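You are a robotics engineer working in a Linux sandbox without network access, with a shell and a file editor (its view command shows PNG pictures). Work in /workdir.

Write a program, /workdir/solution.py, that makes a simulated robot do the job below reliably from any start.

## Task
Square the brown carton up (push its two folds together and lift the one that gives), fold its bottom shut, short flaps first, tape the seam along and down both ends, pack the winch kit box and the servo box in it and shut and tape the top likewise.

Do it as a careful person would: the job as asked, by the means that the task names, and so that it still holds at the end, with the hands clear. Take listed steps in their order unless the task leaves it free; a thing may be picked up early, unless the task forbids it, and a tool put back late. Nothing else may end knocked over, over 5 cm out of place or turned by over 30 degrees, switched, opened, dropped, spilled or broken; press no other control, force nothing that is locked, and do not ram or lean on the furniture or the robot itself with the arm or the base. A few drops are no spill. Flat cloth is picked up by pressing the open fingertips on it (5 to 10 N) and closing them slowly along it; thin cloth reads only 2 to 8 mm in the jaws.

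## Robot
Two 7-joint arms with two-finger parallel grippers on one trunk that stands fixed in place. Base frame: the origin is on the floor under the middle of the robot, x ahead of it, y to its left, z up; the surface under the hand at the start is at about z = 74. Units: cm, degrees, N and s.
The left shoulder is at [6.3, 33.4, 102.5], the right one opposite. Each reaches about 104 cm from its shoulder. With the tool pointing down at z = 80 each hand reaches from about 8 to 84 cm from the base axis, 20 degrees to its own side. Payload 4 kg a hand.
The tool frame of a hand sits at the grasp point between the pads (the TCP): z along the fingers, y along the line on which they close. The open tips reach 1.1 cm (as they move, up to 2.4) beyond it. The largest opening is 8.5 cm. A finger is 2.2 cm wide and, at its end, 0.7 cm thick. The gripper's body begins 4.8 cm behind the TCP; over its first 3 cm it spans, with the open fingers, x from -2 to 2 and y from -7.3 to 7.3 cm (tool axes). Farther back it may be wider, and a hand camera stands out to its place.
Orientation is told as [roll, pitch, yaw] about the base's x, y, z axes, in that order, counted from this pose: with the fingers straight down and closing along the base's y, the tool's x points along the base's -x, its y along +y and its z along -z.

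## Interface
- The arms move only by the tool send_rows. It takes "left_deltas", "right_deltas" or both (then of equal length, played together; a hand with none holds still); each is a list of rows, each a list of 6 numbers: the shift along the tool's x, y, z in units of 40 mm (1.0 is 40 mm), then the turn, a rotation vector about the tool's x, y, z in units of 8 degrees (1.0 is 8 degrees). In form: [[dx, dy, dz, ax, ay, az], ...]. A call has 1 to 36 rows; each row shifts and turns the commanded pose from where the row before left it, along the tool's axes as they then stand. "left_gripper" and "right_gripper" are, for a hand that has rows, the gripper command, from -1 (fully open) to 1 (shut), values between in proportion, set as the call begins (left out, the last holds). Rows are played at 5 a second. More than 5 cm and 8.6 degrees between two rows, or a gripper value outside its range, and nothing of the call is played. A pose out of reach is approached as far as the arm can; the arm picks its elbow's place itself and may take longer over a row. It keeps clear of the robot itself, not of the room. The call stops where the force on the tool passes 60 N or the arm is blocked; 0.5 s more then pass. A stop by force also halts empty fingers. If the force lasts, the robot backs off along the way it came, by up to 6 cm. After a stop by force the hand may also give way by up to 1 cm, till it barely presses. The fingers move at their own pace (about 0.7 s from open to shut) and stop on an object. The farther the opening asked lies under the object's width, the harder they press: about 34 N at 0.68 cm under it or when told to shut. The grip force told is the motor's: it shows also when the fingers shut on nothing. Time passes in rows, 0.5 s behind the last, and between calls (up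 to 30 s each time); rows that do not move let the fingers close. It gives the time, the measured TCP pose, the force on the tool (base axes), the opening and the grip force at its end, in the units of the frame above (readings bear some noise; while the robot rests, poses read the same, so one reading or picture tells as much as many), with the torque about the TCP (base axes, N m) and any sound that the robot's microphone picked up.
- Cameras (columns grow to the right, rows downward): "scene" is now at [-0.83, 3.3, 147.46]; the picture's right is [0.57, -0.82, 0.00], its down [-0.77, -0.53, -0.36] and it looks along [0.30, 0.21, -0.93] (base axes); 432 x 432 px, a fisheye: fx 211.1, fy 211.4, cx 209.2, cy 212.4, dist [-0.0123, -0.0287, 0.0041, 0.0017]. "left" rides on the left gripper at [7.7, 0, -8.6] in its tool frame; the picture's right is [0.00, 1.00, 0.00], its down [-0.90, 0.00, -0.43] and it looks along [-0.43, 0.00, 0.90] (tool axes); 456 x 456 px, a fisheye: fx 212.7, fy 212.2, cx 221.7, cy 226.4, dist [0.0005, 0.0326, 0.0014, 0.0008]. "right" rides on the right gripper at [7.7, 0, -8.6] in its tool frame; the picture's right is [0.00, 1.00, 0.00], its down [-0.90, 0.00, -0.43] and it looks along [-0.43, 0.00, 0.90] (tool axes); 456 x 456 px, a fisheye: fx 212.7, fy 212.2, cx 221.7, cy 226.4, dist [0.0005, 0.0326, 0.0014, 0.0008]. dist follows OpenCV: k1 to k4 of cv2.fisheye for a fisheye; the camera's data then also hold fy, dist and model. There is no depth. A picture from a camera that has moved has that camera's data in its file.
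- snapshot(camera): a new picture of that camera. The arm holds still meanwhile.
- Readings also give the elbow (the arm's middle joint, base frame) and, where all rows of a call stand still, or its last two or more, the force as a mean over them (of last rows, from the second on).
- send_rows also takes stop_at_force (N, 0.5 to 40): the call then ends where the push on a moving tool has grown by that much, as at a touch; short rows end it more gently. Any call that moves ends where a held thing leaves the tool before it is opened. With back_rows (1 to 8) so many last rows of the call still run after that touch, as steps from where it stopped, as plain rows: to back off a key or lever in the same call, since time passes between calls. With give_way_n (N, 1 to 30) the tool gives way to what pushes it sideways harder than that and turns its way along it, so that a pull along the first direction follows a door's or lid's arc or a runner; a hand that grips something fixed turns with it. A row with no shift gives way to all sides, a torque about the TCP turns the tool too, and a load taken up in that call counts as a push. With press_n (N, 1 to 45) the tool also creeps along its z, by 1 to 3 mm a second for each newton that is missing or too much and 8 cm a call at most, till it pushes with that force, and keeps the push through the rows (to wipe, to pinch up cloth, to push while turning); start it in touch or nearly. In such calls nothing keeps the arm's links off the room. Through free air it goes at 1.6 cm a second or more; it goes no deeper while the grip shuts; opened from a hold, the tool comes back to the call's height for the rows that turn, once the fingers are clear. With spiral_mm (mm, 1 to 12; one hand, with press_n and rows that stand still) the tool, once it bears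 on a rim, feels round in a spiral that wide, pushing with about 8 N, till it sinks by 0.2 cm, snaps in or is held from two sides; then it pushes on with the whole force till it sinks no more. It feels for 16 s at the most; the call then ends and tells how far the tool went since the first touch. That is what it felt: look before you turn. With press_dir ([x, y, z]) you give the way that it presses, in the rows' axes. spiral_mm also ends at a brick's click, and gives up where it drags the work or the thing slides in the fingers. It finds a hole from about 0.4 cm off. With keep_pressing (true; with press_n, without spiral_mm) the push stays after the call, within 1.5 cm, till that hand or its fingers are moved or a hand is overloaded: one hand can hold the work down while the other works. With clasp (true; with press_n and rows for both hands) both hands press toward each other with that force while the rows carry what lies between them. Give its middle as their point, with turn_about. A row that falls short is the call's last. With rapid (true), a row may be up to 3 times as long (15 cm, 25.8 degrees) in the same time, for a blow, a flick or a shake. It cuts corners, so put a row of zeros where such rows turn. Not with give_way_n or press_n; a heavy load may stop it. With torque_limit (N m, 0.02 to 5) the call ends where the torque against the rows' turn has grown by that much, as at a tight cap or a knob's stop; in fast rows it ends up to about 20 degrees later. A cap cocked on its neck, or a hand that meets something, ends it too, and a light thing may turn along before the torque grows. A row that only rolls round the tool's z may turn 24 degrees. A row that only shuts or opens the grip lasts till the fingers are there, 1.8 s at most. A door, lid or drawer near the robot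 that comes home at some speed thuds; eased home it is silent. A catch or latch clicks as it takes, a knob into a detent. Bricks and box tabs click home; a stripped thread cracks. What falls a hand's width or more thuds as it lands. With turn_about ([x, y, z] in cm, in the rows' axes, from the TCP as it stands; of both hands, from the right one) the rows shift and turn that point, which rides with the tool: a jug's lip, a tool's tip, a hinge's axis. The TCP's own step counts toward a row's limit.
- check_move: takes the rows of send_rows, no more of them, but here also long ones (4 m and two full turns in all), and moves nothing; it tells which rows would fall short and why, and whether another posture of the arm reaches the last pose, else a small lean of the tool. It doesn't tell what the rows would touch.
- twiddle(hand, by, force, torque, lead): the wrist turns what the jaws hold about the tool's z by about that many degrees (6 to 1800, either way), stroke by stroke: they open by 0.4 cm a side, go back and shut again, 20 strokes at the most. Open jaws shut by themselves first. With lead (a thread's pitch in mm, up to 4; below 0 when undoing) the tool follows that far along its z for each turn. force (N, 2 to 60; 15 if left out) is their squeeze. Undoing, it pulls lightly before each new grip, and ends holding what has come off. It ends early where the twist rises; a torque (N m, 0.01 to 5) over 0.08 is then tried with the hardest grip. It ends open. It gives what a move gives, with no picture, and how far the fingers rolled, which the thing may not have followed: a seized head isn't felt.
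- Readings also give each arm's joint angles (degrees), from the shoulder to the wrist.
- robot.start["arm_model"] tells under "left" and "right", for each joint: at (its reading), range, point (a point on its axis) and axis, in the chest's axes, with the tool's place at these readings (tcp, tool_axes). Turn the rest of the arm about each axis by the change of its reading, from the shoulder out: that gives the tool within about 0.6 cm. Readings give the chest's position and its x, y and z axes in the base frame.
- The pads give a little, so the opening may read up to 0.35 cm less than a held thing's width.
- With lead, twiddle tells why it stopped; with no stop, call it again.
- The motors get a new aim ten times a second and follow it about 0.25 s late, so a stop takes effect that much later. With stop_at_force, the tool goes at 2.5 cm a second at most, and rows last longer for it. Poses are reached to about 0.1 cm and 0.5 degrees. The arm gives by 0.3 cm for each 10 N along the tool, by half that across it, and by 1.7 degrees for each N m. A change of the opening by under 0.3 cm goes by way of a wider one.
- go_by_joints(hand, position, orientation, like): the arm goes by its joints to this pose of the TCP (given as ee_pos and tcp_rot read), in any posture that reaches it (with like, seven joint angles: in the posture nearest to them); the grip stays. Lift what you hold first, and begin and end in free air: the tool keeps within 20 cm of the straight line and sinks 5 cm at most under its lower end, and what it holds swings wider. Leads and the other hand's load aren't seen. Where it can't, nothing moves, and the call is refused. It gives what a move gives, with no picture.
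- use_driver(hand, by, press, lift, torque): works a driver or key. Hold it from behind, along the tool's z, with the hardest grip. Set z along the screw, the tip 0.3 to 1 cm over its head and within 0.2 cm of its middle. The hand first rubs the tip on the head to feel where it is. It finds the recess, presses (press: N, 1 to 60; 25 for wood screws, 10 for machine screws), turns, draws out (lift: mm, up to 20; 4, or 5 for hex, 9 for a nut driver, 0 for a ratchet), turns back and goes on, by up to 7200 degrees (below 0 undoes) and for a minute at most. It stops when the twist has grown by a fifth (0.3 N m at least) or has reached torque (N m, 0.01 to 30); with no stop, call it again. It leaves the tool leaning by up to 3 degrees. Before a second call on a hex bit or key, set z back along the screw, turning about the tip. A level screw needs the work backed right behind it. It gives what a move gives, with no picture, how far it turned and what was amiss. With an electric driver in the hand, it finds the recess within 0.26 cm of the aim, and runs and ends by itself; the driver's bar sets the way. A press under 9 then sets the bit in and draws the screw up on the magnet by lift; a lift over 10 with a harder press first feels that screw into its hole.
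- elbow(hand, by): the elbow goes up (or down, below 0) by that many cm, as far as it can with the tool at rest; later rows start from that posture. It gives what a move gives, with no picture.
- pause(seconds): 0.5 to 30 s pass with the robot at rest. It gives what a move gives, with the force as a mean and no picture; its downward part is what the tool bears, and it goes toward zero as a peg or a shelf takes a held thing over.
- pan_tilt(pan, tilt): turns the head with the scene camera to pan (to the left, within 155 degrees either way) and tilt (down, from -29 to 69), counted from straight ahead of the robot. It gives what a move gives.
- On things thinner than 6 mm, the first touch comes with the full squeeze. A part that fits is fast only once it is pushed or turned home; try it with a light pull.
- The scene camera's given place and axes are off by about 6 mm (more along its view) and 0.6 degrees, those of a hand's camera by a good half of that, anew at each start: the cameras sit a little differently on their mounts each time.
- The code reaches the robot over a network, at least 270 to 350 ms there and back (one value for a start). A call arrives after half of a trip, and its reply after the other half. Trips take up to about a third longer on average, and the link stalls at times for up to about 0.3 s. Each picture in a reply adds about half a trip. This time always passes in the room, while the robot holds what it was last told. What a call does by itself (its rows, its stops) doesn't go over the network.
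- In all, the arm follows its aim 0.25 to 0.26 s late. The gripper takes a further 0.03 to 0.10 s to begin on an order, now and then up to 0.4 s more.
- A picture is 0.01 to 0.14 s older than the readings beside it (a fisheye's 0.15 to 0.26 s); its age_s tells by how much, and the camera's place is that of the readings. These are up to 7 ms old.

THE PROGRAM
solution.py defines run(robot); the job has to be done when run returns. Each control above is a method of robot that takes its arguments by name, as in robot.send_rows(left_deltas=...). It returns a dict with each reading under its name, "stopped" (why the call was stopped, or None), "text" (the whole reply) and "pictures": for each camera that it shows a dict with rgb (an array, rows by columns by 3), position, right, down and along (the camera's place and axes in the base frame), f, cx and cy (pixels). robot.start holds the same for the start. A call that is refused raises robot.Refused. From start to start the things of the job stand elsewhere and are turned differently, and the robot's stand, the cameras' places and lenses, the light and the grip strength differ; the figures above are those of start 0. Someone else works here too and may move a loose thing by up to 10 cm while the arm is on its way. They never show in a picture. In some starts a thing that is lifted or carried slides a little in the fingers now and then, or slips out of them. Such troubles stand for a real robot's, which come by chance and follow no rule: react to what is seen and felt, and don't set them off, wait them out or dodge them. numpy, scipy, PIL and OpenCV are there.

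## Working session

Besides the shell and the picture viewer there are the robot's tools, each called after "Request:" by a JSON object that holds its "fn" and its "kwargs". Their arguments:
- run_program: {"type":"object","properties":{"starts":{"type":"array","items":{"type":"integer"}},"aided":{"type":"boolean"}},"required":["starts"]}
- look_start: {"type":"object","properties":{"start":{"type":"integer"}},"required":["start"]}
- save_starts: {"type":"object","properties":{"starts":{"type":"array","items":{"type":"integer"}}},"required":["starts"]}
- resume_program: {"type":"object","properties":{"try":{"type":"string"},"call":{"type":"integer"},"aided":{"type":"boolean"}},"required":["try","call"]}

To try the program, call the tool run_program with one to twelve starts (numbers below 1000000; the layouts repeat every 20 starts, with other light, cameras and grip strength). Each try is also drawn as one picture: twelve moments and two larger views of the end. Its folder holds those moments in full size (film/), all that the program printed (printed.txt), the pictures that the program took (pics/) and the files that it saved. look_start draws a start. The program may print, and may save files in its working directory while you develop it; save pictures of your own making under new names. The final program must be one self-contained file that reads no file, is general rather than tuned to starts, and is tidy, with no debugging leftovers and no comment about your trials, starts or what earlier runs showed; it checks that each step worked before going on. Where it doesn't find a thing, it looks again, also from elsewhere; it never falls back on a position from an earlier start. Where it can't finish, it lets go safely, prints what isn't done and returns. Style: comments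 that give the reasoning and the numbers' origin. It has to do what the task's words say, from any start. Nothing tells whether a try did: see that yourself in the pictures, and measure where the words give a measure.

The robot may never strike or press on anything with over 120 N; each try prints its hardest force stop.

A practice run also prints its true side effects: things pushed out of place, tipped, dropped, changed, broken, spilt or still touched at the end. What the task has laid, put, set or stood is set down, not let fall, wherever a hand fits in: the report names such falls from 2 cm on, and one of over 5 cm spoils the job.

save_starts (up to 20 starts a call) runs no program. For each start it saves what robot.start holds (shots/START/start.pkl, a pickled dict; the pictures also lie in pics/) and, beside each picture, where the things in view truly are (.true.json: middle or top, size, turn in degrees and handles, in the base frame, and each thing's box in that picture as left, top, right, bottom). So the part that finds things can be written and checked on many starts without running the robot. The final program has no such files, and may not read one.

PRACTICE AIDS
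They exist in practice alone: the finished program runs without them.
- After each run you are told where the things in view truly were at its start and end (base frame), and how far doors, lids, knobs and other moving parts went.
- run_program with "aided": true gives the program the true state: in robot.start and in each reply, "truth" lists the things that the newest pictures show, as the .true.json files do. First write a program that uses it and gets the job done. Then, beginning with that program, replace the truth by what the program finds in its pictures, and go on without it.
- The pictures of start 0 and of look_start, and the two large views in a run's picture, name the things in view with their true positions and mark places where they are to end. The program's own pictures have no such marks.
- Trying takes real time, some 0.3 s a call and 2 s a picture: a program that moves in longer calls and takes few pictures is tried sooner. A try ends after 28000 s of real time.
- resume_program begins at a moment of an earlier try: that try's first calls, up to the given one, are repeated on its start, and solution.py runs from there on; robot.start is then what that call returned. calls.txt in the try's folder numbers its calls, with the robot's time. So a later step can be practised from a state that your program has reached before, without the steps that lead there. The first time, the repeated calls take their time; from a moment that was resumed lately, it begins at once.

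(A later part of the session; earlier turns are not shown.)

```bash
cd /workdir && sed -n 1,450p src/p6_job.py
```

```text
# ------------------------------------------------------------------- the job

class Job:
    """The steps. Each checks its own result, and each can be begun again after a mishap."""

    def __init__(self, robot):
        self.hands = Hands(robot)
        self.eyes = Eyes(self.hands)
        self.tries = 0                # how often the present step has failed
        self.pan = None
        self.edge = None              # x of the table's front edge
        self.bench = None             # where the carton is worked on
        self.carton = None
        self.forms = {0: flat_carton()}   # how the carton may look now, by what each look means
        self.form = 0
        self.on_flaps = True          # it stands on its open flaps, bottom up
        self.boxes = {}               # the places of those not yet packed
        self.gun = self.gun_home = None
        self.put_back = None          # puts down what a hand holds
        self.pushes = 0               # how often the flat carton's folds have been pushed
        self.taped = False            # the present seam has its strip

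    # ---- looking

    def watch_pose(self, hand):
        """Up at the side, where the camera sees the carton past the fingers."""
        ahead = (0, -7, 6)[self.tries % 3]
        return Pose(self.bench.point(up=34) + vec(ahead, 24 * SIDE[hand], 0),
                    leaning(-SIDE[hand] * Y, 40))

    def turn_head(self):
        """Each new try looks from elsewhere."""
        pan = (-10, 12, -32)[self.tries % 3]
        if pan != self.pan:
            self.hands.call("pan_tilt", pan=pan, tilt=55)
            self.pan = pan

    def watch(self, *hands):
        self.turn_head()
        self.hands.reach({hand: [self.watch_pose(hand)] for hand in hands or BOTH})

    def withdraw(self, by, height=31):
        """Each hand moves off by its shift and rises over the flaps."""
        goals = {}
        for hand, shift in by.items():
            off = shifted(self.hands.aim[hand], shift)
            goals[hand] = [off, Pose(at_height(off.p, max(off.p[2], TABLE + height)), off.R)]
        self.hands.move(goals, step=3)

    def find(self, forms, guess, least, sight):
        """Looks near a thing's last place, then on the whole table; gives its form and place."""
        for near in [guess, None] if guess else [None]:
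            fits = {form: sight.fit(shape, near) if near else sight.search(shape)
                    for form, shape in forms.items()}
            form = max(fits, key=lambda form: fits[form].evidence * abs(fits[form].share))
            if fits[form].share >= least:
                return form, fits[form].place
        raise Trouble(f"the {forms[form].name} is not seen as it should be")

    def find_carton(self, guess=None, sight=None):
        guess = guess or self.carton
        self.form, place = self.find(self.forms, guess, 0.6, sight or self.eyes.look())
        self.carton = place.turned_near(guess.yaw if guess else 90)
        return self.carton

    def find_box(self, box, sight):
        name = box.shape.name
        self.boxes[name] = self.find({0: box.shape}, self.boxes.get(name), 0.15, sight)[1]
        return self.boxes[name]

    def find_gun(self, sight):
        self.gun = self.find({0: GUN}, self.gun, 0.45, sight)[1]
        return self.gun

    def still_there(self, *cameras):
        """A last look before touching the carton: somebody may have moved it meanwhile."""
        before = self.carton
        now = self.find_carton(sight=self.eyes.look(*cameras))
        if now.distance(before) > 1.5 or abs(now.yaw - before.yaw) > 6:
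            raise Trouble("the carton has been moved")

    def overview(self):
        """The whole table, seen from the head and from a hand high over each end."""
        self.turn_head()
        ahead, aside = ((40, 0), (50, -10), (34, 7))[self.tries % 3]
        self.hands.reach({LEFT: [Pose(vec(ahead, 26 + aside, TABLE + 32), leaning(-Y, 12))],
                          RIGHT: [Pose(vec(ahead, -48 - aside, TABLE + 32), leaning(Y, 12))]})
        return self.eyes.look()

    def survey(self):
        sight = self.overview()
        self.eyes.align_scene(sight, self.forms[0], self.find_carton(sight=sight))
        self.find_carton(sight=sight)
        self.find_gun(sight)
        for box in (WINCH, SERVO):
            self.find_box(box, sight)
        self.edge = sight.table_edge()
        # Near the edge, for the gun needs room behind the carton; nearer than 41 the arm
        # folds up too far. The carton needs 24 cm from its middle to the gun's to turn round.
        self.bench = Place(float(np.clip(self.edge + 20, 41, 45)), max(-14, self.gun.y + 24), 90)

    # ---- the boxes

    def box_grasp(self, box, place, ahead=0.0):
        """Across the box, 2.2 cm down its sides; its middle lies ahead toward the camera."""
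        return putting(place.point(up=box.height - 2.2), frame(-Z, place.along),
                       vec(ahead, 0, tip_length(box.width)))

    def pick(self, box, ahead, onward):
        """Takes a box with the left hand; onward gives the later poses for a grasp's place."""
        hands, name = self.hands, box.shape.name

        def plan(place):
            grasp = self.box_grasp(box, place, ahead)
            # From aside, on a side within easy reach, the camera sees the box without glare.
            aside = min((8 * place.along, 12 * place.across, -12 * place.across),
                        key=lambda by: np.linalg.norm(grasp.p + by - self.bench.point(along=40)))
            return [shifted(grasp, 14 * Z + aside), grasp] + onward(place)

        for _ in range(4):
            seen = self.boxes[name]
            place = max((seen.turned_near(0), seen.turned_near(180)),
                        key=lambda way: hands.lasting(LEFT, plan(way))[0] + 12 * cos(way.yaw))
            hands.reach({LEFT: plan(place)}, {LEFT: box.width + 2.4})
            if self.find_box(box, self.eyes.look("scene", LEFT)).distance(seen) < 2.5:
                break
        place = self.boxes[name].turned_near(place.yaw)
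        grasp = self.box_grasp(box, place, ahead)
        hands.move({LEFT: [shifted(grasp, 10 * Z), shifted(grasp, 4 * Z)]})
        if hands.move({LEFT: grasp}, step=0.5, stop_at_force=5):
            raise Trouble(f"a finger met the {name}")
        # The fingers would not feel a late shift along the box. The carton has 1.5 cm to spare.
        shift = self.find_box(box, self.eyes.look("scene", LEFT)).point() - place.point()
        if abs(shift @ place.along) > 1.2:
            raise Trouble(f"the {name} has been moved")
        # A box that has been dropped may lie on its narrow side.
        self.grip(LEFT, (box.height - 0.5, box.width + 0.5), name)

        def put_back():
            high = [Pose(at_height(p, TABLE + 26), R) for p, R in (hands.aim[LEFT], grasp)]
            hands.move({LEFT: high + [shifted(grasp, 6 * Z)]}, step=3)
            self.set_down(LEFT, grasp, box.width + 2)

        self.put_back = put_back
        return place

    def grip(self, hand, widths, name, gap=SHUT):
        self.hands.jaws({hand: gap})
        if not widths[0] < self.hands.gap(hand) < widths[1]:
            raise Trouble(f"the {name} is not in the fingers")
        self.hands.loaded.add(hand)

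    def set_down(self, hand, pose, gap, leeway=5.5):
        """Lowers the load till it bears, and lets go. One that has slid in the fingers or tipped
        hangs up to 4 cm lower, and a firmer push sets it level."""
        hands = self.hands
        hands.move({hand: shifted(pose, 5 * Z)}, step=0.5, stop_at_force=5)
        if hands.pose(hand).p[2] > pose.p[2] + leeway:
            raise Trouble("something is in the way of setting down")
        hands.move({hand: shifted(pose, 0.8 * Z)}, step=0.3, stop_at_force=8)
        if hands.force(hand)[2] < 4:
            hands.move({hand: shifted(pose, -1.2 * Z)}, step=0.15, stop_at_force=3)
        hands.loaded.discard(hand)
        hands.jaws({hand: gap})

    def free_spot(self, box, zone):
        """The nearest place on bare table where the box and the fingers round it have room."""
        here = self.boxes[box.shape.name]
        grid = level_grid((self.edge, self.bench.x + 19), (self.bench.y, 42), TABLE, 1.0)
        free = np.any([np.isin(view.classes(grid), (PLAIN, BRIGHT, SHADE))
                       for view in self.eyes.look("scene", LEFT).views], axis=0).astype(np.uint8)
        other = next(place for place in self.boxes.values() if place is not here)
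        for shape, value in ((outline(here, box.length / 2 + 2, box.width / 2 + 2), 1),
                             (outline(other, WINCH.length / 2, WINCH.width / 2), 0), (zone, 0)):
            cells = np.rint(shape - grid[0, 0, :2]).astype(np.int32)
            cv2.fillConvexPoly(free, cells[:, ::-1], value)
        room = cv2.distanceTransform(np.pad(free, 1), cv2.DIST_L2, 5)[1:-1, 1:-1]
        lack = np.maximum(box.length / 2 + 3 - room, 0)
        cost = 30 * lack + np.linalg.norm(grid - here.point(), axis=2)
        x, y, _ = grid[np.unravel_index(cost.argmin(), cost.shape)]
        return Place(x, y, here.yaw)

    def make_room(self):
        """Sets the boxes aside where they lie in the way of the flat carton or the left finger."""
        goal = self.flat_goal()
        shapes = [outline(place, FOLD + 1, TUBE + 1) for place in glide(self.carton, goal, 5)[1:]]
        zone = cv2.convexHull(np.vstack(shapes + [outline(goal, FOLD + 5, 4)]))[:, 0]
        for box in (WINCH, SERVO):
            name = box.shape.name
            if not cv2.intersectConvexConvex(
                    zone, outline(self.boxes[name], box.length / 2, box.width / 2))[0]:
                continue
            spot = self.free_spot(box, zone)
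            place = self.pick(box, 0, lambda way: [self.box_grasp(box, spot._replace(yaw=way.yaw))])
            start, end = (self.box_grasp(box, at._replace(yaw=place.yaw)) for at in (place, spot))
            self.hands.move({LEFT: [shifted(start, 6 * Z), shifted(end, 6 * Z)]}, step=2)
            self.set_down(LEFT, end, box.width + 2)
            self.boxes[name] = spot
            self.withdraw({LEFT: 5 * Z}, 17)
            self.watch(LEFT)

    # ---- squaring up

    def flat_goal(self):
        """Flat, it needs more room: the gun's roll stands 7 cm out from the gun's middle, and
        the half-open hand takes 8 cm between that and the fold."""
        return self.bench._replace(y=max(self.bench.y + 1.5, self.gun.y + FOLD + 16.5))

    def lay_straight(self):
        """Slides the flat carton to the bench under two fingertips."""
        hands, goal = self.hands, self.flat_goal()

        def tips(hand, place, up):
            out = outward(place, hand, "short")
            return putting(place.point(up=up) + 12 * out, leaning(-out, 0), TIP)

        for _ in range(4):
            if self.carton.distance(goal) < 2 and abs(self.carton.yaw - goal.yaw) < 4:
                return
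            hands.reach({hand: [tips(hand, self.carton, 18), tips(hand, self.carton, 1),
                                tips(hand, goal, 1)] for hand in BOTH}, dict.fromkeys(BOTH, SHUT))
            self.still_there()
            start = self.carton
            hands.move({hand: tips(hand, start, 3) for hand in BOTH})
            hands.move({hand: tips(hand, start, 0.5) for hand in BOTH}, step=0.3, stop_at_force=3)
            hands.play({hand: [hands.aim[hand]] * 4 for hand in BOTH}, press_n=11)
            hands.follow({hand: [tips(hand, place, 1) for place in glide(start, goal, 30)]
                          for hand in BOTH}, press_n=11)
            self.withdraw(dict.fromkeys(BOTH, 2 * Z), 18)
            self.find_carton(guess=goal)
        raise Trouble("the flat carton did not follow")

    def push_fold(self, hand, way, *stages):
        """Feels for the fold, then pushes it in and lifts it: a rise and a force for each stage."""
        hands = self.hands
        if not hands.shift({hand: 5 * way}, step=0.3, stop_at_force=4):
            raise Trouble("the carton's fold was not felt")
        for rise, force in stages:
            here = hands.aim[hand]
            hands.press(hand, between(here, shifted(here, rise * Z), 0.25), way, force)
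            # On its arc the fold comes in by 2 cm at most.
            if (hands.pose(hand).p - here.p) @ way > 4:
                raise Trouble("the fold slipped off the finger")

    def break_creases(self, tube, lifter, backer):
        """One fingertip backs a fold; the other hand pushes the opposite fold in and lifts it."""
        hands, way, back = self.hands, tube.way, tube.backing(0)
        push = putting(tube.fold - way * (2 * FOLD + 2) + 0.87 * Z, leaning(way, 7), TIP_EDGE)
        astride = shifted(tube.lifting(7), -2 * way)
        hands.reach({lifter: [shifted(push, 17 * Z), push, astride, tube.lifting(70),
                              tube.lifting(135)],
                     backer: [shifted(back, 17 * Z), back, tube.backing(70)] + tube.clearing()},
                    dict.fromkeys(BOTH, SHUT))
        self.still_there()
        down = {backer: shifted(back, 1.2 * way), lifter: push}
        hands.move({hand: shifted(pose, 2.5 * Z) for hand, pose in down.items()})
        touched = hands.move(down, step=0.4, stop_at_force=6)
        if touched and hands.pose(backer).p[2] > back.p[2] + 0.3:
            raise Trouble("a finger came down on something")
        hands.move({backer: back, lifter: push}, step=0.5)
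        self.pushes += 1
        # The creases break at about 25 N, and only under an upright finger; once they are open,
        # a light push keeps the fold on it. Let go, the fold stays some 3 cm up.
        self.push_fold(lifter, way, (2.5, 28), (3.5, 8))
        hands.shift({lifter: -2.5 * Z - 2.5 * way}, step=0.7)
        hands.move({lifter: [shifted(hands.aim[lifter], 4 * Z), shifted(astride, 6 * Z)]},
                   {lifter: Opening.GAP})
        if hands.move({lifter: astride}, step=0.5, stop_at_force=12):
            raise Trouble("the fingers did not get astride the fold")
        self.push_fold(lifter, way, (4.3, 9))

    def square_up(self):
        """Card springs back: only when bent on to about 135 degrees does the tube rest square."""
        hands, angle = self.hands, self.form
        if angle >= 80:
            return
        if angle == 0:
            self.make_room()
            self.lay_straight()
            # Which fold gives does not show; if one has twice refused, the other is tried.
            self.carton = self.carton.turned_near(-90 if self.pushes % 3 == 2 else 90)
        way = self.carton.along
        backer, lifter = BOTH if way[1] > 0 else BOTH[::-1]
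        if angle == 0:
            tube = Opening(self.carton.point(FOLD), way)
            self.break_creases(tube, lifter, backer)
        else:
            tube = Opening(self.carton.point(LENGTH / 2 + Opening.drawn(angle)), way)
            ready = {backer: shifted(tube.backing(angle), 1.5 * way),
                     lifter: shifted(tube.lifting(angle - 12), Z - way)}
            plans = {backer: [shifted(ready[backer], 22 * Z), ready[backer]] + tube.clearing(),
                     lifter: [shifted(ready[lifter], 14 * Z), ready[lifter], tube.lifting(135)]}
            hands.reach(plans, {backer: SHUT, lifter: Opening.GAP})
            self.still_there()
            hands.move(ready, step=1.5)
        self.forms = {0: flat_carton(), **{a: lying_carton(a) for a in (25, 45, 62, 74, 90)}}
        self.carton = Place(*(tube.fold - 19 * way)[:2], self.carton.yaw)
        angles = np.arange(max(angle - 6, 24), 113, 2.5)
        if hands.move({backer: list(map(tube.backing, angles)),
                       lifter: list(map(tube.lifting, angles))}, stop_at_force=25):
            raise Trouble("the carton did not open")
        aside, above = tube.clearing()
        hands.play({lifter: [tube.lifting(a) for a in range(113, 121)],
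                    backer: between(hands.aim[backer], aside, 0.8)})
        hands.move({backer: above})
        hands.play({lifter: [tube.lifting(a) for a in np.arange(121, 141, 1.2)]}, stop_at_force=12)
        hands.move({lifter: [tube.lifting(a) for a in range(130, 84, -2)]})
        self.withdraw({lifter: 3 * Z - 2 * way, backer: 2 * way}, 26)
        self.watch()
        self.find_carton()
        if self.form < 80:
            raise Trouble(f"the carton sprang back to {self.form} degrees")

    # ---- turning

    def carry(self, walls, heights, goal, roll, grips, arrived=lambda: None):
        """Clasps the carton between two walls, rolls it in the air and sets it down at goal.

        The hands begin and end at the two heights; grips gives each hand's first roll and sway.
        """
        hands, start = self.hands, self.carton
        half = (WIDTH if walls == "long" else LENGTH) / 2 + CARD / 2

        def pose(hand, place, up, rolled, clear=0.0):
            first, sway = grips[hand]
            return clasp_pose(place.point(up=up), outward(place, LEFT, walls), hand,
                              half + clear, first + rolled, sway)

        # No corner is more than 16 cm from the axis of a roll.
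        high = 17.5 if roll else heights[0] + 1.5
        way = ([(place, up, 0) for place, up in zip(glide(start, goal, 10),
                                                    np.linspace(heights[0], high, 10))]
               + [(goal, high, part) for part in np.linspace(0, roll, abs(roll) // 5 + 1)[1:]]
               + [(goal, up, roll) for up in np.r_[np.linspace(high, heights[1] + 1, 7),
                                                   heights[1] + vec(0.7, 0.4, 0.15, -0.1)]])
        off = [(goal, heights[1], roll, 3), (goal, 27, roll, 4)]
        hands.reach({hand: [pose(hand, *stage) for stage in
                            [(start, 27, 0, 3), way[0] + (3,)] + way[::4] + off]
                     for hand in (RIGHT, LEFT)}, dict.fromkeys(BOTH, CLASP_GAP))
        self.still_there()
        hands.move({hand: pose(hand, *way[0], 3) for hand in BOTH}, step=2.5)
        hands.move({hand: pose(hand, *way[0], -1.5) for hand in BOTH}, step=0.4, stop_at_force=2.5)
        hands.play({hand: [hands.aim[hand]] * 4 for hand in BOTH}, clasp=True, press_n=8)
        spans = [np.linalg.norm(at(LEFT).p - at(RIGHT).p)
                 for at in (hands.pose, lambda hand: pose(hand, *way[0]))]
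        if abs(spans[0] - spans[1]) > 1.5:
            raise Trouble("the carton is not between the hands")
        paths = {hand: [pose(hand, *stage) for stage in way] for hand in BOTH}
        try:
            hands.follow(paths, clasp=True, press_n=8)
        except Trouble:
            last = nearest(paths[RIGHT], hands.pose(RIGHT))
            hands.follow({hand: path[last::-1] for hand, path in paths.items()},
                         clasp=True, press_n=8)
            raise
        self.carton = goal
        arrived()
        hands.shift({hand: 3 * outward(goal, hand, walls) for hand in BOTH}, step=0.7)
        hands.move({hand: pose(hand, *off[1]) for hand in BOTH}, step=3)
        self.watch()
        self.find_carton()

    def expect(self, short=0.0, long=0.0):
        """From now on the standing carton's upper flaps are folded by these angles."""
        self.forms = {"standing": standing_carton(self.on_flaps, short, long)}

    def stand_up(self):
        """A quarter turn stands the tube on one end's flaps, with the other end's flaps up."""
        if self.form != "standing":
            self.forms = {"lying": lying_carton(), "standing": standing_carton(True)}
            self.carry("short", (WIDTH / 2, TUBE), self.bench, 90, LEVEL_CLASP)
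        if self.form != "standing":
            raise Trouble("the carton does not stand")
        self.expect()

    def turn_over(self):
        """Half a turn onto the taped bottom, square to the robot. Held 2.5 cm from the open
        rim, it starts and ends high enough for the hands."""
        def arrived():
            self.on_flaps = False
            self.expect()

        if self.on_flaps:
            self.carry("long", (FLAP + 2.5, rim_height(False) - 2.5),
                       self.bench._replace(yaw=0), -180,
                       {LEFT: (220, 28), RIGHT: (180, 10)}, arrived)

    def seam_place(self):
        """At the top the hand works 7 cm lower, which takes more room behind and less before."""
        nearer = 0 if self.on_flaps else np.clip(self.bench.x - self.edge - 17.5, 0, 3)
        return self.bench._replace(x=self.bench.x - nearer, yaw=SEAM_YAW)

    def swivel(self, goal):
        """Turns the standing carton on the spot by a long flap, so both hands face a flap."""
        # The flap in hand goes between the side that faces the robot and the right side.
        hands, start = self.hands, self.carton.turned_near(-40)

        def pinch(place):
            return Pose(place.point(0, -WIDTH / 2, rim_height(self.on_flaps) + 4.5),
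                        frame(-Z, place.along))

        path = [pinch(place) for place in glide(start, goal, 30)]
        hands.reach({RIGHT: [shifted(path[0], 12 * Z)] + path[::4]}, {RIGHT: 5.5})
        self.still_there()
        hands.move({RIGHT: shifted(path[0], 6 * Z)})
        if hands.move({RIGHT: path[0]}, step=0.5, stop_at_force=4):
            raise Trouble("a finger met the flap's edge")
        hands.jaws({RIGHT: SHUT})
        hands.play({RIGHT: path})
        self.carton = goal
        hands.jaws({RIGHT: 4})
        self.withdraw({RIGHT: 7 * Z})
        self.watch()
        if abs(self.find_carton().yaw - goal.yaw) > 8 or self.carton.distance(goal) > 3:
            raise Trouble("the carton did not follow")

    # ---- flaps

    def fold(self, walls, radius, leans, angle, rests):
        """Folds two opposite flaps at once, so that their pushes on the light carton cancel.

        rests gives the short and the long flaps' angles before and after, by these flaps' own.
        """
        hands, carton = self.hands, self.carton
        half = (WIDTH if walls == "long" else LENGTH) / 2
        rim = rim_height(self.on_flaps) + (0.1 if walls == "long" else -0.25)

        def poses(hand, angles, clear=0.0):
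            out = outward(carton, hand, walls)
            return [flap_pose(carton.point(up=rim) + out * half, -out, a, radius,
                              np.interp(a, [100, 165], leans), clear) for a in angles]

        ready = {hand: poses(hand, [0], 3)[0] for hand in BOTH}
        hands.reach({hand: [shifted(ready[hand], 9 * Z), ready[hand]] + poses(hand, [90, angle])
                     for hand in (RIGHT, LEFT)}, dict.fromkeys(BOTH, SHUT))
        self.still_there()
        self.forms = {key: standing_carton(self.on_flaps, *flaps) for key, flaps in rests.items()}
        hands.move(ready, step=2)
        angles = np.linspace(0, angle, int(angle / 4.6))
        jammed = hands.move({hand: poses(hand, angles) for hand in BOTH}, stop_at_force=14)
        reached = min(angles[nearest(poses(hand, angles), hands.pose(hand))] for hand in BOTH)
        # Back the way they came, as far as the flaps spring up.
        back = np.linspace(reached, max(reached - 70, 0), 10)
        hands.move({hand: poses(hand, back) for hand in BOTH})
        self.withdraw({hand: 3 * Z + 3 * outward(carton, hand, walls) for hand in BOTH})
        self.watch()
        self.find_carton()
        if jammed and reached < angle - 12 or not self.form:
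            raise Trouble(f"the {walls} flaps did not go down")
```

```bash
cd /workdir && sed -n 450,892p src/p6_job.py; cat src/z_run.py
```

```text
            raise Trouble(f"the {walls} flaps did not go down")
        self.expect(*rests[self.form])

    def fold_short(self):
        """They spring back by 64 degrees; from 160 they rest flat, under the long flaps' way."""
        self.fold("short", 5.5, (20, 3), 171, {a: (a, 0) for a in (0, 95)})

    def fold_long(self):
        """They stop on the short flaps and spring back to 50 degrees."""
        self.fold("long", 5.0, (30, 30), 96, {a: (95, a) for a in (0, 45)})

    def spread_flaps(self):
        """Bends the long flaps outward: hand and camera are a little wider than the carton."""
        hands, carton = self.hands, self.carton

        def tip(hand, out, up):
            way = outward(carton, hand, "long")
            point = carton.point(up=rim_height(False) + up) + out * way
            return putting(point, leaning(-way, 25), TIP)

        hands.reach({hand: [tip(hand, 8, 17), tip(hand, 4, 5), tip(hand, 8.7, 5)]
                     for hand in (RIGHT, LEFT)}, dict.fromkeys(BOTH, SHUT))
        self.still_there()
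        hands.move({hand: tip(hand, 4, 9) for hand in BOTH})
        # Pushed out by 27 degrees, they rest at about 8 and give 1 cm a side.
        hands.move({hand: [tip(hand, 4, 5), tip(hand, 8.7, 5), tip(hand, 5, 5), tip(hand, 5, 9)]
                    for hand in BOTH}, step=0.6)
        self.withdraw(dict.fromkeys(BOTH, 2 * Z))
        self.watch()
        self.expect(0, -6)
        self.find_carton()

    # ---- packing

    def pack(self, box, on):
        """Sets a box crosswise in the middle, where the short flaps can swing down past it."""
        hands = self.hands
        # The hand spans 5.5 cm behind the fingers and 8.4 toward the camera: centre that span.
        ahead = 1.45

        def inside(way):
            place = self.carton._replace(yaw=self.carton.yaw + 90).turned_near(way)
            pose = shifted(self.box_grasp(box, place, ahead), (CARD + on) * Z)
            return [Pose(at_height(pose.p, TABLE + 26), pose.R), pose]

        def carry(place):
            """Up and beside the carton. The camera then turns to the side that it is nearer to."""
            grasp = self.box_grasp(box, place, ahead)
            return ([shifted(grasp, 7 * Z), Pose(self.bench.point(along=27, up=26), grasp.R)]
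                    + inside(math.copysign(90, wrap(place.yaw))))

        def packed():
            """Whether a patch of the box's colour, a quarter of its top, shows in the carton."""
            sight = self.eyes.look()
            self.find_carton(sight=sight)
            return sight.colour_inside(box.shape.colour, self.carton) > box.length * box.width / 8

        if not (self.tries and packed()):
            place = self.pick(box, ahead, carry)
            hands.move({LEFT: carry(place)[:2]}, step=2)
            self.find_carton(sight=self.eyes.look("scene", RIGHT))
            over, down = carry(place)[2:]
            hands.move({LEFT: over}, step=2, turn=6)
            self.set_down(LEFT, down, box.width + 1.2)
            hands.move({LEFT: over}, step=1.5)
            self.withdraw({LEFT: 0 * Z})
            self.watch()
            if not packed():
                raise Trouble(f"the {box.shape.name} is not seen in the carton")

    # ---- the tape gun

    def seam(self):
        """The flaps add one thickness of card; a shut bottom gives as much under the roller."""
        return Seam(self.carton, rim_height(True) + CARD if self.on_flaps else rim_height(False))

    def gun_path(self, poses, step, turn):
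        return through(self.hands.aim[RIGHT], *map(holding, poses),
                       step=step, turn=turn, pivot=HELD_ROLLER)

    def steer(self, poses, step=3.0, turn=6.0, **options):
        """Moves the gun through these poses of its own."""
        return self.hands.play({RIGHT: self.gun_path(poses, step, turn)}, **options)

    def over_seam(self):
        """Where the gun waits: 3 cm higher than the tips of the half-open flaps."""
        return self.seam().pose(10, 9, 84)

    def take_gun(self):
        hands, seam = self.hands, self.seam()
        for _ in range(4):
            seen = self.gun
            poses = raising(seen, self.bench) + [self.over_seam(), seam.pose(13, -5, 84),
                                                 seam.pose(-11, 1, 78), seam.pose(-12, -3, 44),
                                                 seam.pose(-13, -5, 55)]
            # Less aslant than at the grasp, the hand's camera sees the whole gun.
            above = Pose(seen.point(*GRASP) + 16 * Z, gun_axes(seen.yaw, -15) @ GRIP)
            hands.reach({RIGHT: [above] + list(map(holding, poses))}, {RIGHT: 5.5})
            if self.find_gun(self.eyes.look("scene", RIGHT)).distance(seen) < 2.5:
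                break
        seen = self.gun
        flat, *rolled, hanging = raising(seen, self.bench)
        hands.move({RIGHT: Pose(seen.point(*GRASP) + 7 * Z, gun_axes(seen.yaw, -15) @ GRIP)})
        if self.find_gun(self.eyes.look("scene", RIGHT)).distance(seen) > 1.5:
            raise Trouble("the tape gun has been moved")
        hands.move({RIGHT: shifted(holding(flat), 5 * Z)})
        if hands.move({RIGHT: holding(flat)}, step=0.5, stop_at_force=5):
            raise Trouble("a finger met the tape gun")
        self.grip(RIGHT, (HANDLE - 0.4, HANDLE + 0.4), "tape gun")
        self.gun_home = self.gun_home or seen
        self.put_back = self.put_gun_back
        seated = self.eyes.view(RIGHT)
        self.steer(rolled, 2, 4)
        self.steer([shifted(rolled[-1], 6 * Z), hanging])
        return seated

    def lift_gun(self):
        """Off the carton and up; tape that is not cut tears on the way."""
        seam, gun = self.seam(), held_gun(self.hands.pose(RIGHT))
        s, up = seam.where(gun)
        if abs((gun.p - seam.middle) @ seam.across) > 5 or up > 8:
            return
        self.hands.at_rest(RIGHT)
        slope = max(math.degrees(math.asin(-gun.R[2, 0])), 44)
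        if up < 0 and abs(s) > LENGTH / 2 - 2:
            s += math.copysign(2.5, s)
            self.steer([seam.pose(s, up, slope), seam.pose(s, 2, slope)], 1.5, 4)
        self.steer([seam.pose(np.clip(s, -12, 15), 9, 80)], 1.5, 4)

    def put_gun_back(self):
        hands = self.hands
        flat, *rolled, hanging = raising(self.gun_home, self.bench)
        here = held_gun(hands.pose(RIGHT))
        if np.linalg.norm((here.p - self.carton.point())[:2]) < 22:
            top = self.over_seam().p[2]
            self.steer([Pose(at_height(pose.p, top), pose.R) for pose in (here, hanging)])
        self.steer([shifted(rolled[-1], 8 * Z), shifted(rolled[-1], 4 * Z)])
        self.steer(rolled[-1:], 0.5, stop_at_force=4)
        self.steer(rolled[::-1] + [flat], 2, 4)
        hands.loaded.discard(RIGHT)
        self.gun = self.gun_home
        hands.jaws({RIGHT: 5.5})
        self.withdraw({RIGHT: 5 * Z}, 22)

    # ---- a dropped tape gun

    def find_fallen_gun(self):
        sight = self.overview()
        spot = sight.patch(fallen_gun(True))
        for aside in (-9, 9):
            self.hands.reach({RIGHT: [from_above(spot.point(-4, aside, 32), -X)]})
            sight.views.append(self.eyes.view(RIGHT))
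        return sight.gun_at_rest()

    def come_down(self, plans, gap):
        """Lowers the right hand to the start of the plan that suits it best; gives the rest."""
        hands = self.hands
        above, first, *rest = max(([shifted(plan[0], 14 * Z)] + plan for plan in plans),
                                  key=lambda poses: hands.lasting(RIGHT, poses)[0])
        hands.reach({RIGHT: [above, first, *rest]}, {RIGHT: gap})
        hands.move({RIGHT: shifted(first, 6 * Z)})
        if hands.move({RIGHT: first}, step=0.5, stop_at_force=5):
            raise Trouble("a finger met the tape gun")
        return rest

    def take_home(self, path, gap):
        """Carries the gun along the path and lets go wherever it comes to bear at the end."""
        def finish():
            hands.move({RIGHT: path[nearest(path[:-1], hands.pose(RIGHT)):-1]}, step=2.5, turn=6)
            self.set_down(RIGHT, path[-1], gap, math.inf)
            self.withdraw({RIGHT: -9 * path[-1].R[:, 2]}, 22)

        hands, self.put_back = self.hands, finish
        finish()

    def swing_gun_home(self, gun):
        """A flat gun, held by its tail, swings between the pads. So it can be stood on its head,
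        carried hanging and laid down with its plate below. It swings about the very fingertips:
        they have to be on the handle's middle line, or it rolls out."""
        home, yaw = self.gun_home, heading_of(gun.R[:, 0])
        turn = wrap(home.yaw - yaw + (180 if gun.R[2, 2] < 0 else 0))
        up = tail_arc(gun.p + gun.R @ TAIL, yaw)
        down = tail_arc(home.point(*TAIL) + 0.5 * Z, home.yaw)[::-1]
        up, down = up + [up[-1] + 6 * Z], [down[0] + 6 * Z] + down[:-3] + down[-1:]

        def plan(sign):
            # Leaning at first, the pads' friction tips the head to the side where it is to lie.
            axes = [from_above(point, sign * heading(yaw)).R for point in up]
            axes += [frame(home.along * sin(lean) - Z * cos(lean), sign * heading(yaw + turn))
                     for lean in np.linspace(40, -10, len(down))]
            return [putting(point, R, 2.0 * Z) for point, R in zip(up + down, axes)]

        path = self.come_down(map(plan, (1, -1)), 5.5)
        # Some 12 N carry its 4.4 N, and leave it hanging within 20 degrees of plumb.
        self.grip(RIGHT, (HANDLE - 0.2, HANDLE + 1.3), "tape gun", HANDLE - 0.36)
        self.take_home(path, 5.5)

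    def carry_gun_home(self, gun):
        """A gun on edge balances across its roll. It is turned well away from the carton and set
        down leaning by 45 degrees, twice what it takes to settle on its plate."""
        home, yaw, grip = self.gun_home, heading_of(gun.R[:, 0]), ROLL_RADIUS + 2.5
        start, turn = gun.p + gun.R @ ROLL + 2.5 * Z, wrap(home.yaw - yaw)
        plate_side = math.copysign(1, gun.R[2, 1]) * home.across
        tilt = rot(np.cross(Z, plate_side), 45)
        foot = home.point(*ROLL[:2]) - ROLL_RADIUS * plate_side
        end = foot + tilt @ (grip * Z - 2.5 * plate_side)
        spot = vec(end[0], min(end[1], self.bench.y - 32), TABLE + grip + 10)

        def plan(turn):
            # The camera is over the handle, for the roller stands higher than the roll.
            axes = [frame(-Z, -heading(yaw + by)) for by in np.linspace(0, turn, 5)]
            return ([Pose(start + up * Z, axes[0]) for up in (0, 10)]
                    + [Pose(spot, R) for R in axes]
                    + [Pose(end + up * Z, tilt @ axes[-1]) for up in (8, 0)])

        path = self.come_down(map(plan, (turn, turn - math.copysign(360, turn))), OPEN)
        self.grip(RIGHT, (4.4, 7), "tape gun")
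        self.take_home(path, OPEN)

    def fetch_gun(self):
        """Sees to it that the gun lies on its plate, about where it was first found."""
        for _ in range(4):
            gun = self.find_fallen_gun()
            self.gun = Place(*gun.p[:2], heading_of(gun.R[:, 0]))
            if abs(gun.R[2, 2]) < 0.7:
                self.carry_gun_home(gun)
            elif (gun.R[2, 2] < 0.95 or self.gun.distance(self.gun_home) > 12
                  or abs(wrap(self.gun.yaw - self.gun_home.yaw)) > 35):
                self.swing_gun_home(gun)
            else:
                return
        raise Trouble("the tape gun does not lie in its place")

    # ---- taping

    def hold_poses(self, seam):
        """Open left fingertips on the flaps, the hand leaning out of the gun's way: first a finger
        on each flap, near the seam's end; then both on the left flap, by its hinge; then away."""
        def hold(point, inward, lean, gap):
            pose = putting(point, leaning(inward, lean), vec(1.1, 0, tip_length(gap)))
            return Pose(pose.p, pose.R @ rot(Z, 180))

        aside = hold(seam.middle + 5.8 * seam.across, -seam.across, 35, 7)
        # The half-open flaps' tips are 2.5 cm from the seam; both fingers land outside them.
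        astride = hold(seam.middle - 6.5 * seam.along + 0.5 * seam.across,
                       heading(seam.yaw - 35), 20, 8)
        return [astride, aside, shifted(aside, 3 * Z), shifted(aside, 12 * Z + 10 * seam.across)]

    def roller(self, seam):
        return seam.where(held_gun(self.hands.pose(RIGHT)))

    def bear(self, seam, push, force, give):
        """Brings the roller to bear on a face that gives by so much; tells where it touched.

        The push builds up by only 1 mm a second for each newton missing, and rolling off too
        early would tear the tape.
        """
        hands = self.hands
        if not hands.shift({RIGHT: 3.5 * push}, step=0.25, stop_at_force=2.5):
            raise Trouble("the roller did not meet the carton")
        touch = self.roller(seam)
        hands.press(RIGHT, [shifted(hands.aim[RIGHT], give * push)] * 14, push, force)
        return touch

    def roll(self, seam, s, up, slope, push, force, step=0.4):
        """Rolls to s or up, whichever is given, pressing the roller on along push.

        Tells whether the tape was heard to rip off its roll, which it does every 2.3 cm.
        """
        hands, now, before = self.hands, self.roller(seam), self.hands.count("rip")
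        goal = seam.pose(now[0] if s is None else s, now[1] if up is None else up, slope)
        hands.press(RIGHT, self.gun_path([goal], step, 3), push, force)
        if (held_gun(hands.pose(RIGHT)).p - goal.p) @ push > 2.5 or hands.gap(RIGHT) > HANDLE + 0.8:
            raise Trouble("the roller has left its way")
        return hands.count("rip") > before

    def hold_flaps(self):
        """With the gun waiting behind the carton, the left hand presses both long flaps down."""
        hands, seam = self.hands, self.seam()
        astride, aside, *leaving = self.hold_poses(seam)
        self.steer([self.over_seam(), seam.pose(15, 9, 86)])
        hands.reach({LEFT: [shifted(astride, 12 * Z + 18 * seam.across), shifted(astride, 12 * Z),
                            astride, aside, *leaving, self.watch_pose(LEFT)]}, {LEFT: 8})
        seen = self.carton
        self.still_there("scene", LEFT)
        # The roller has to stay within 1 cm of the seam: the mean of two looks errs less.
        self.carton = glide(seen, self.carton, 3)[1]
        astride = self.hold_poses(self.seam())[0]
        hands.move({LEFT: [shifted(astride, 12 * Z), shifted(astride, 6 * Z)]})
        hands.move({LEFT: astride}, step=0.4, stop_at_force=14)
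        hands.press(LEFT, [hands.aim[LEFT]] * 4, -Z, 14, keep_pressing=True)

    def lay_strip(self):
        """One strip: up the far wall, along the seam toward the robot and down the near wall.

        Tape sticks where the roller presses with about 5 N, and bridges 2 cm without. Pushed
        across its length, the gun pries the fingers open (at 5 cm times the grip force), so it
        points at each face as nearly as the room round the carton allows.
        """
        hands, seam = self.hands, self.seam()
        along, across, radius = seam.along, seam.across, ROLLER_RADIUS
        _, aside, *leaving = self.hold_poses(seam)
        self.steer([seam.pose(14.5, -1, 86), seam.pose(13.6, -LEG, 86)], 2)
        far = self.bear(seam, -along, 7, 0.6)[0] - radius
        if abs(far - LENGTH / 2) > 1.5:
            raise Trouble("the far wall is not where it was seen")
        near = far - LENGTH - CARD + 0.1
        # A tear at either very end of the strip does no harm.
        self.roll(seam, None, 0.8 - LEG, 86, -along, 7)
        hands.heard.clear()
        stuck = [self.roll(seam, None, -0.5, 86, -along, 7)]
        hands.shift({RIGHT: 2.8 * Z}, step=0.5)
        hands.at_rest(RIGHT)
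        # It lands well inside the edge, or the push would squeeze it back off.
        self.steer([seam.pose(far - 1.3, 2.3, 82)], 0.5)
        self.bear(seam, -Z, 8, 0)
        self.roll(seam, far - 6.8, None, 82, -Z, 8, 0.6)

        # These 7 cm of tape hold the flaps, so the left hand can leave the seam.
        hands.jaws({LEFT: OPEN})
        hands.shift({LEFT: 5 * Z}, step=1.5)
        hands.move({LEFT: [shifted(hands.aim[LEFT], 12 * across + 3 * Z),
                           shifted(aside, 5 * Z + 5 * across), shifted(aside, Z)]},
                   {LEFT: 7}, step=3)
        hands.press(LEFT, [hands.aim[LEFT]] * 7, -Z, 14, keep_pressing=True)
        hands.press(RIGHT, [hands.aim[RIGHT]] * 6, -Z, 8)
        # In three stretches, for a call tells of four sounds at most.
        stuck += [self.roll(seam, s, None, slope, -Z, 8, 0.6)
                  for s, slope in np.linspace((far - 6.8, 82), (near + 0.5, 78), 4)[1:]]

        # The carton's height is known, so the roller's tells how the gun sits in the fingers.
        seam.slid = self.roller(seam)[1] - radius
        # In a hop round the edge, past the lip that the long flaps' ends make there.
        hands.shift({RIGHT: 0.9 * Z}, step=0.5)
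        hands.at_rest(RIGHT)
        for slope in (24, 29, 34, 39, 44):
            hop = [seam.pose(near - 1, 1.6, 50), seam.pose(near - 1.9, 0.3, slope),
                   seam.pose(near - 1.9, -1.4, slope)]
            if hands.reaches(RIGHT, self.gun_path(hop + [shifted(hop[-1], -4 * Z)], 2, 6)):
                break
        self.steer(hop, 1.5, 5)
        self.bear(seam, along, 7, 0.3)
        stuck.append(self.roll(seam, None, 0.8 - LEG, slope, along, 7))
        torn = hands.count("snap")
        self.roll(seam, None, -LEG, slope, along, 7)

        # At a slope of about 50 degrees the blade meets the wall and cuts.
        hands.heard.clear()
        for slope in (44, *range(49, 66, 4)):
            self.roll(seam, None, None, slope, along, 5, 1.0)
            if hands.count("snap"):
                self.taped = all(stuck) and not torn
                break
        self.lift_gun()
        hands.move({LEFT: leaving}, step=1.5)
        self.watch(LEFT)

    def tape(self):
        goal = self.seam_place()
        self.forms = {a: standing_carton(self.on_flaps, 95, a) for a in (45, 90)}
        if not self.tries:
            self.taped = False
        elif self.gun_home and (self.on_flaps or not self.taped):
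            self.fetch_gun()
            self.watch()
            self.find_carton()
        if not self.taped:
            if self.carton.distance(goal) > 3 or abs(self.carton.yaw - goal.yaw) > 8:
                height = rim_height(self.on_flaps) - 2.5
                self.carry("long", (height, height), goal, 0, LEVEL_CLASP)
            seated = self.take_gun()
            self.hold_flaps()
            if swapped_share(seated, self.eyes.view(RIGHT)) > 0.25:
                raise Trouble("the tape gun has slid in the fingers")
            self.lay_strip()
            self.put_gun_back()
            self.watch()
            self.find_carton()
        self.taped = self.taped and self.form == 90
        if not self.taped:
            raise Trouble("the strip of tape is not whole")
        self.expect(95, 90)

    # ---- the whole

    def steps(self):
        def shut(end):
            return [(f"fold the {end}'s short flaps", self.fold_short),
                    ("turn the seam toward the robot", lambda: self.swivel(self.seam_place())),
                    (f"fold the {end}'s long flaps", self.fold_long),
                    (f"tape the {end}", self.tape)]

        return ([("find the things", self.survey), ("square the carton up", self.square_up),
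                 ("stand the carton up", self.stand_up)]
                + shut("bottom")
                + [("turn the carton over", self.turn_over),
                   ("spread the flaps", self.spread_flaps),
                   ("pack the winch kit box", lambda: self.pack(WINCH, 0.0)),
                   ("pack the servo box", lambda: self.pack(SERVO, WINCH.height)),
                   ("turn the short flaps toward the hands",
                    lambda: self.swivel(self.bench._replace(yaw=-90)))]
                + shut("top"))

    def let_go(self):
        """Brings both hands clear from wherever a step broke off; a load is put down first."""
        hands = self.hands
        if RIGHT in hands.loaded:
            self.lift_gun()
        for hand in sorted(set(BOTH) - hands.loaded):
            if hands.gap(hand) > 0.15 and hands.reading[hand + "_grip_force"] > 5:
                hands.jaws({hand: min(hands.gap(hand) + 2, OPEN)})
            self.withdraw({hand: -4 * hands.pose(hand).R[:, 2]})
        if hands.loaded:
            self.put_back()
        if self.bench:
            self.watch()

    def attempt(self, step):
        """Does a step; after a mishap it clears the hands, looks afresh and begins again."""
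        for self.tries in range(TRIES):
            try:
                if self.tries and self.bench:
                    self.let_go()
                    self.find_carton()
                step()
                return True
            except Trouble as trouble:
                print(f"Trouble: {trouble}.")
        return False

    def give_up(self):
        """Leaves the hands empty and clear; what cannot be put back is set down where it is."""
        hands = self.hands
        with suppress(Trouble):
            return self.let_go()
        for hand in sorted(hands.loaded):
            with suppress(Trouble):
                hands.move({hand: Pose(at_height(hands.aim[hand].p, TABLE + 3), hands.aim[hand].R)},
                           step=0.5, stop_at_force=5)
                hands.loaded.discard(hand)
                hands.jaws({hand: OPEN})
        with suppress(Trouble):
            self.withdraw({hand: 3 * Z for hand in BOTH})


def run(robot):
    job = Job(robot)
    steps = job.steps()
    for done, (_, step) in enumerate(steps):
        if not job.attempt(step):
            job.give_up()
            print("Not done: " + "; ".join(name for name, _ in steps[done:]) + ".")
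            return
    print("Done: the carton is packed and taped.")
```

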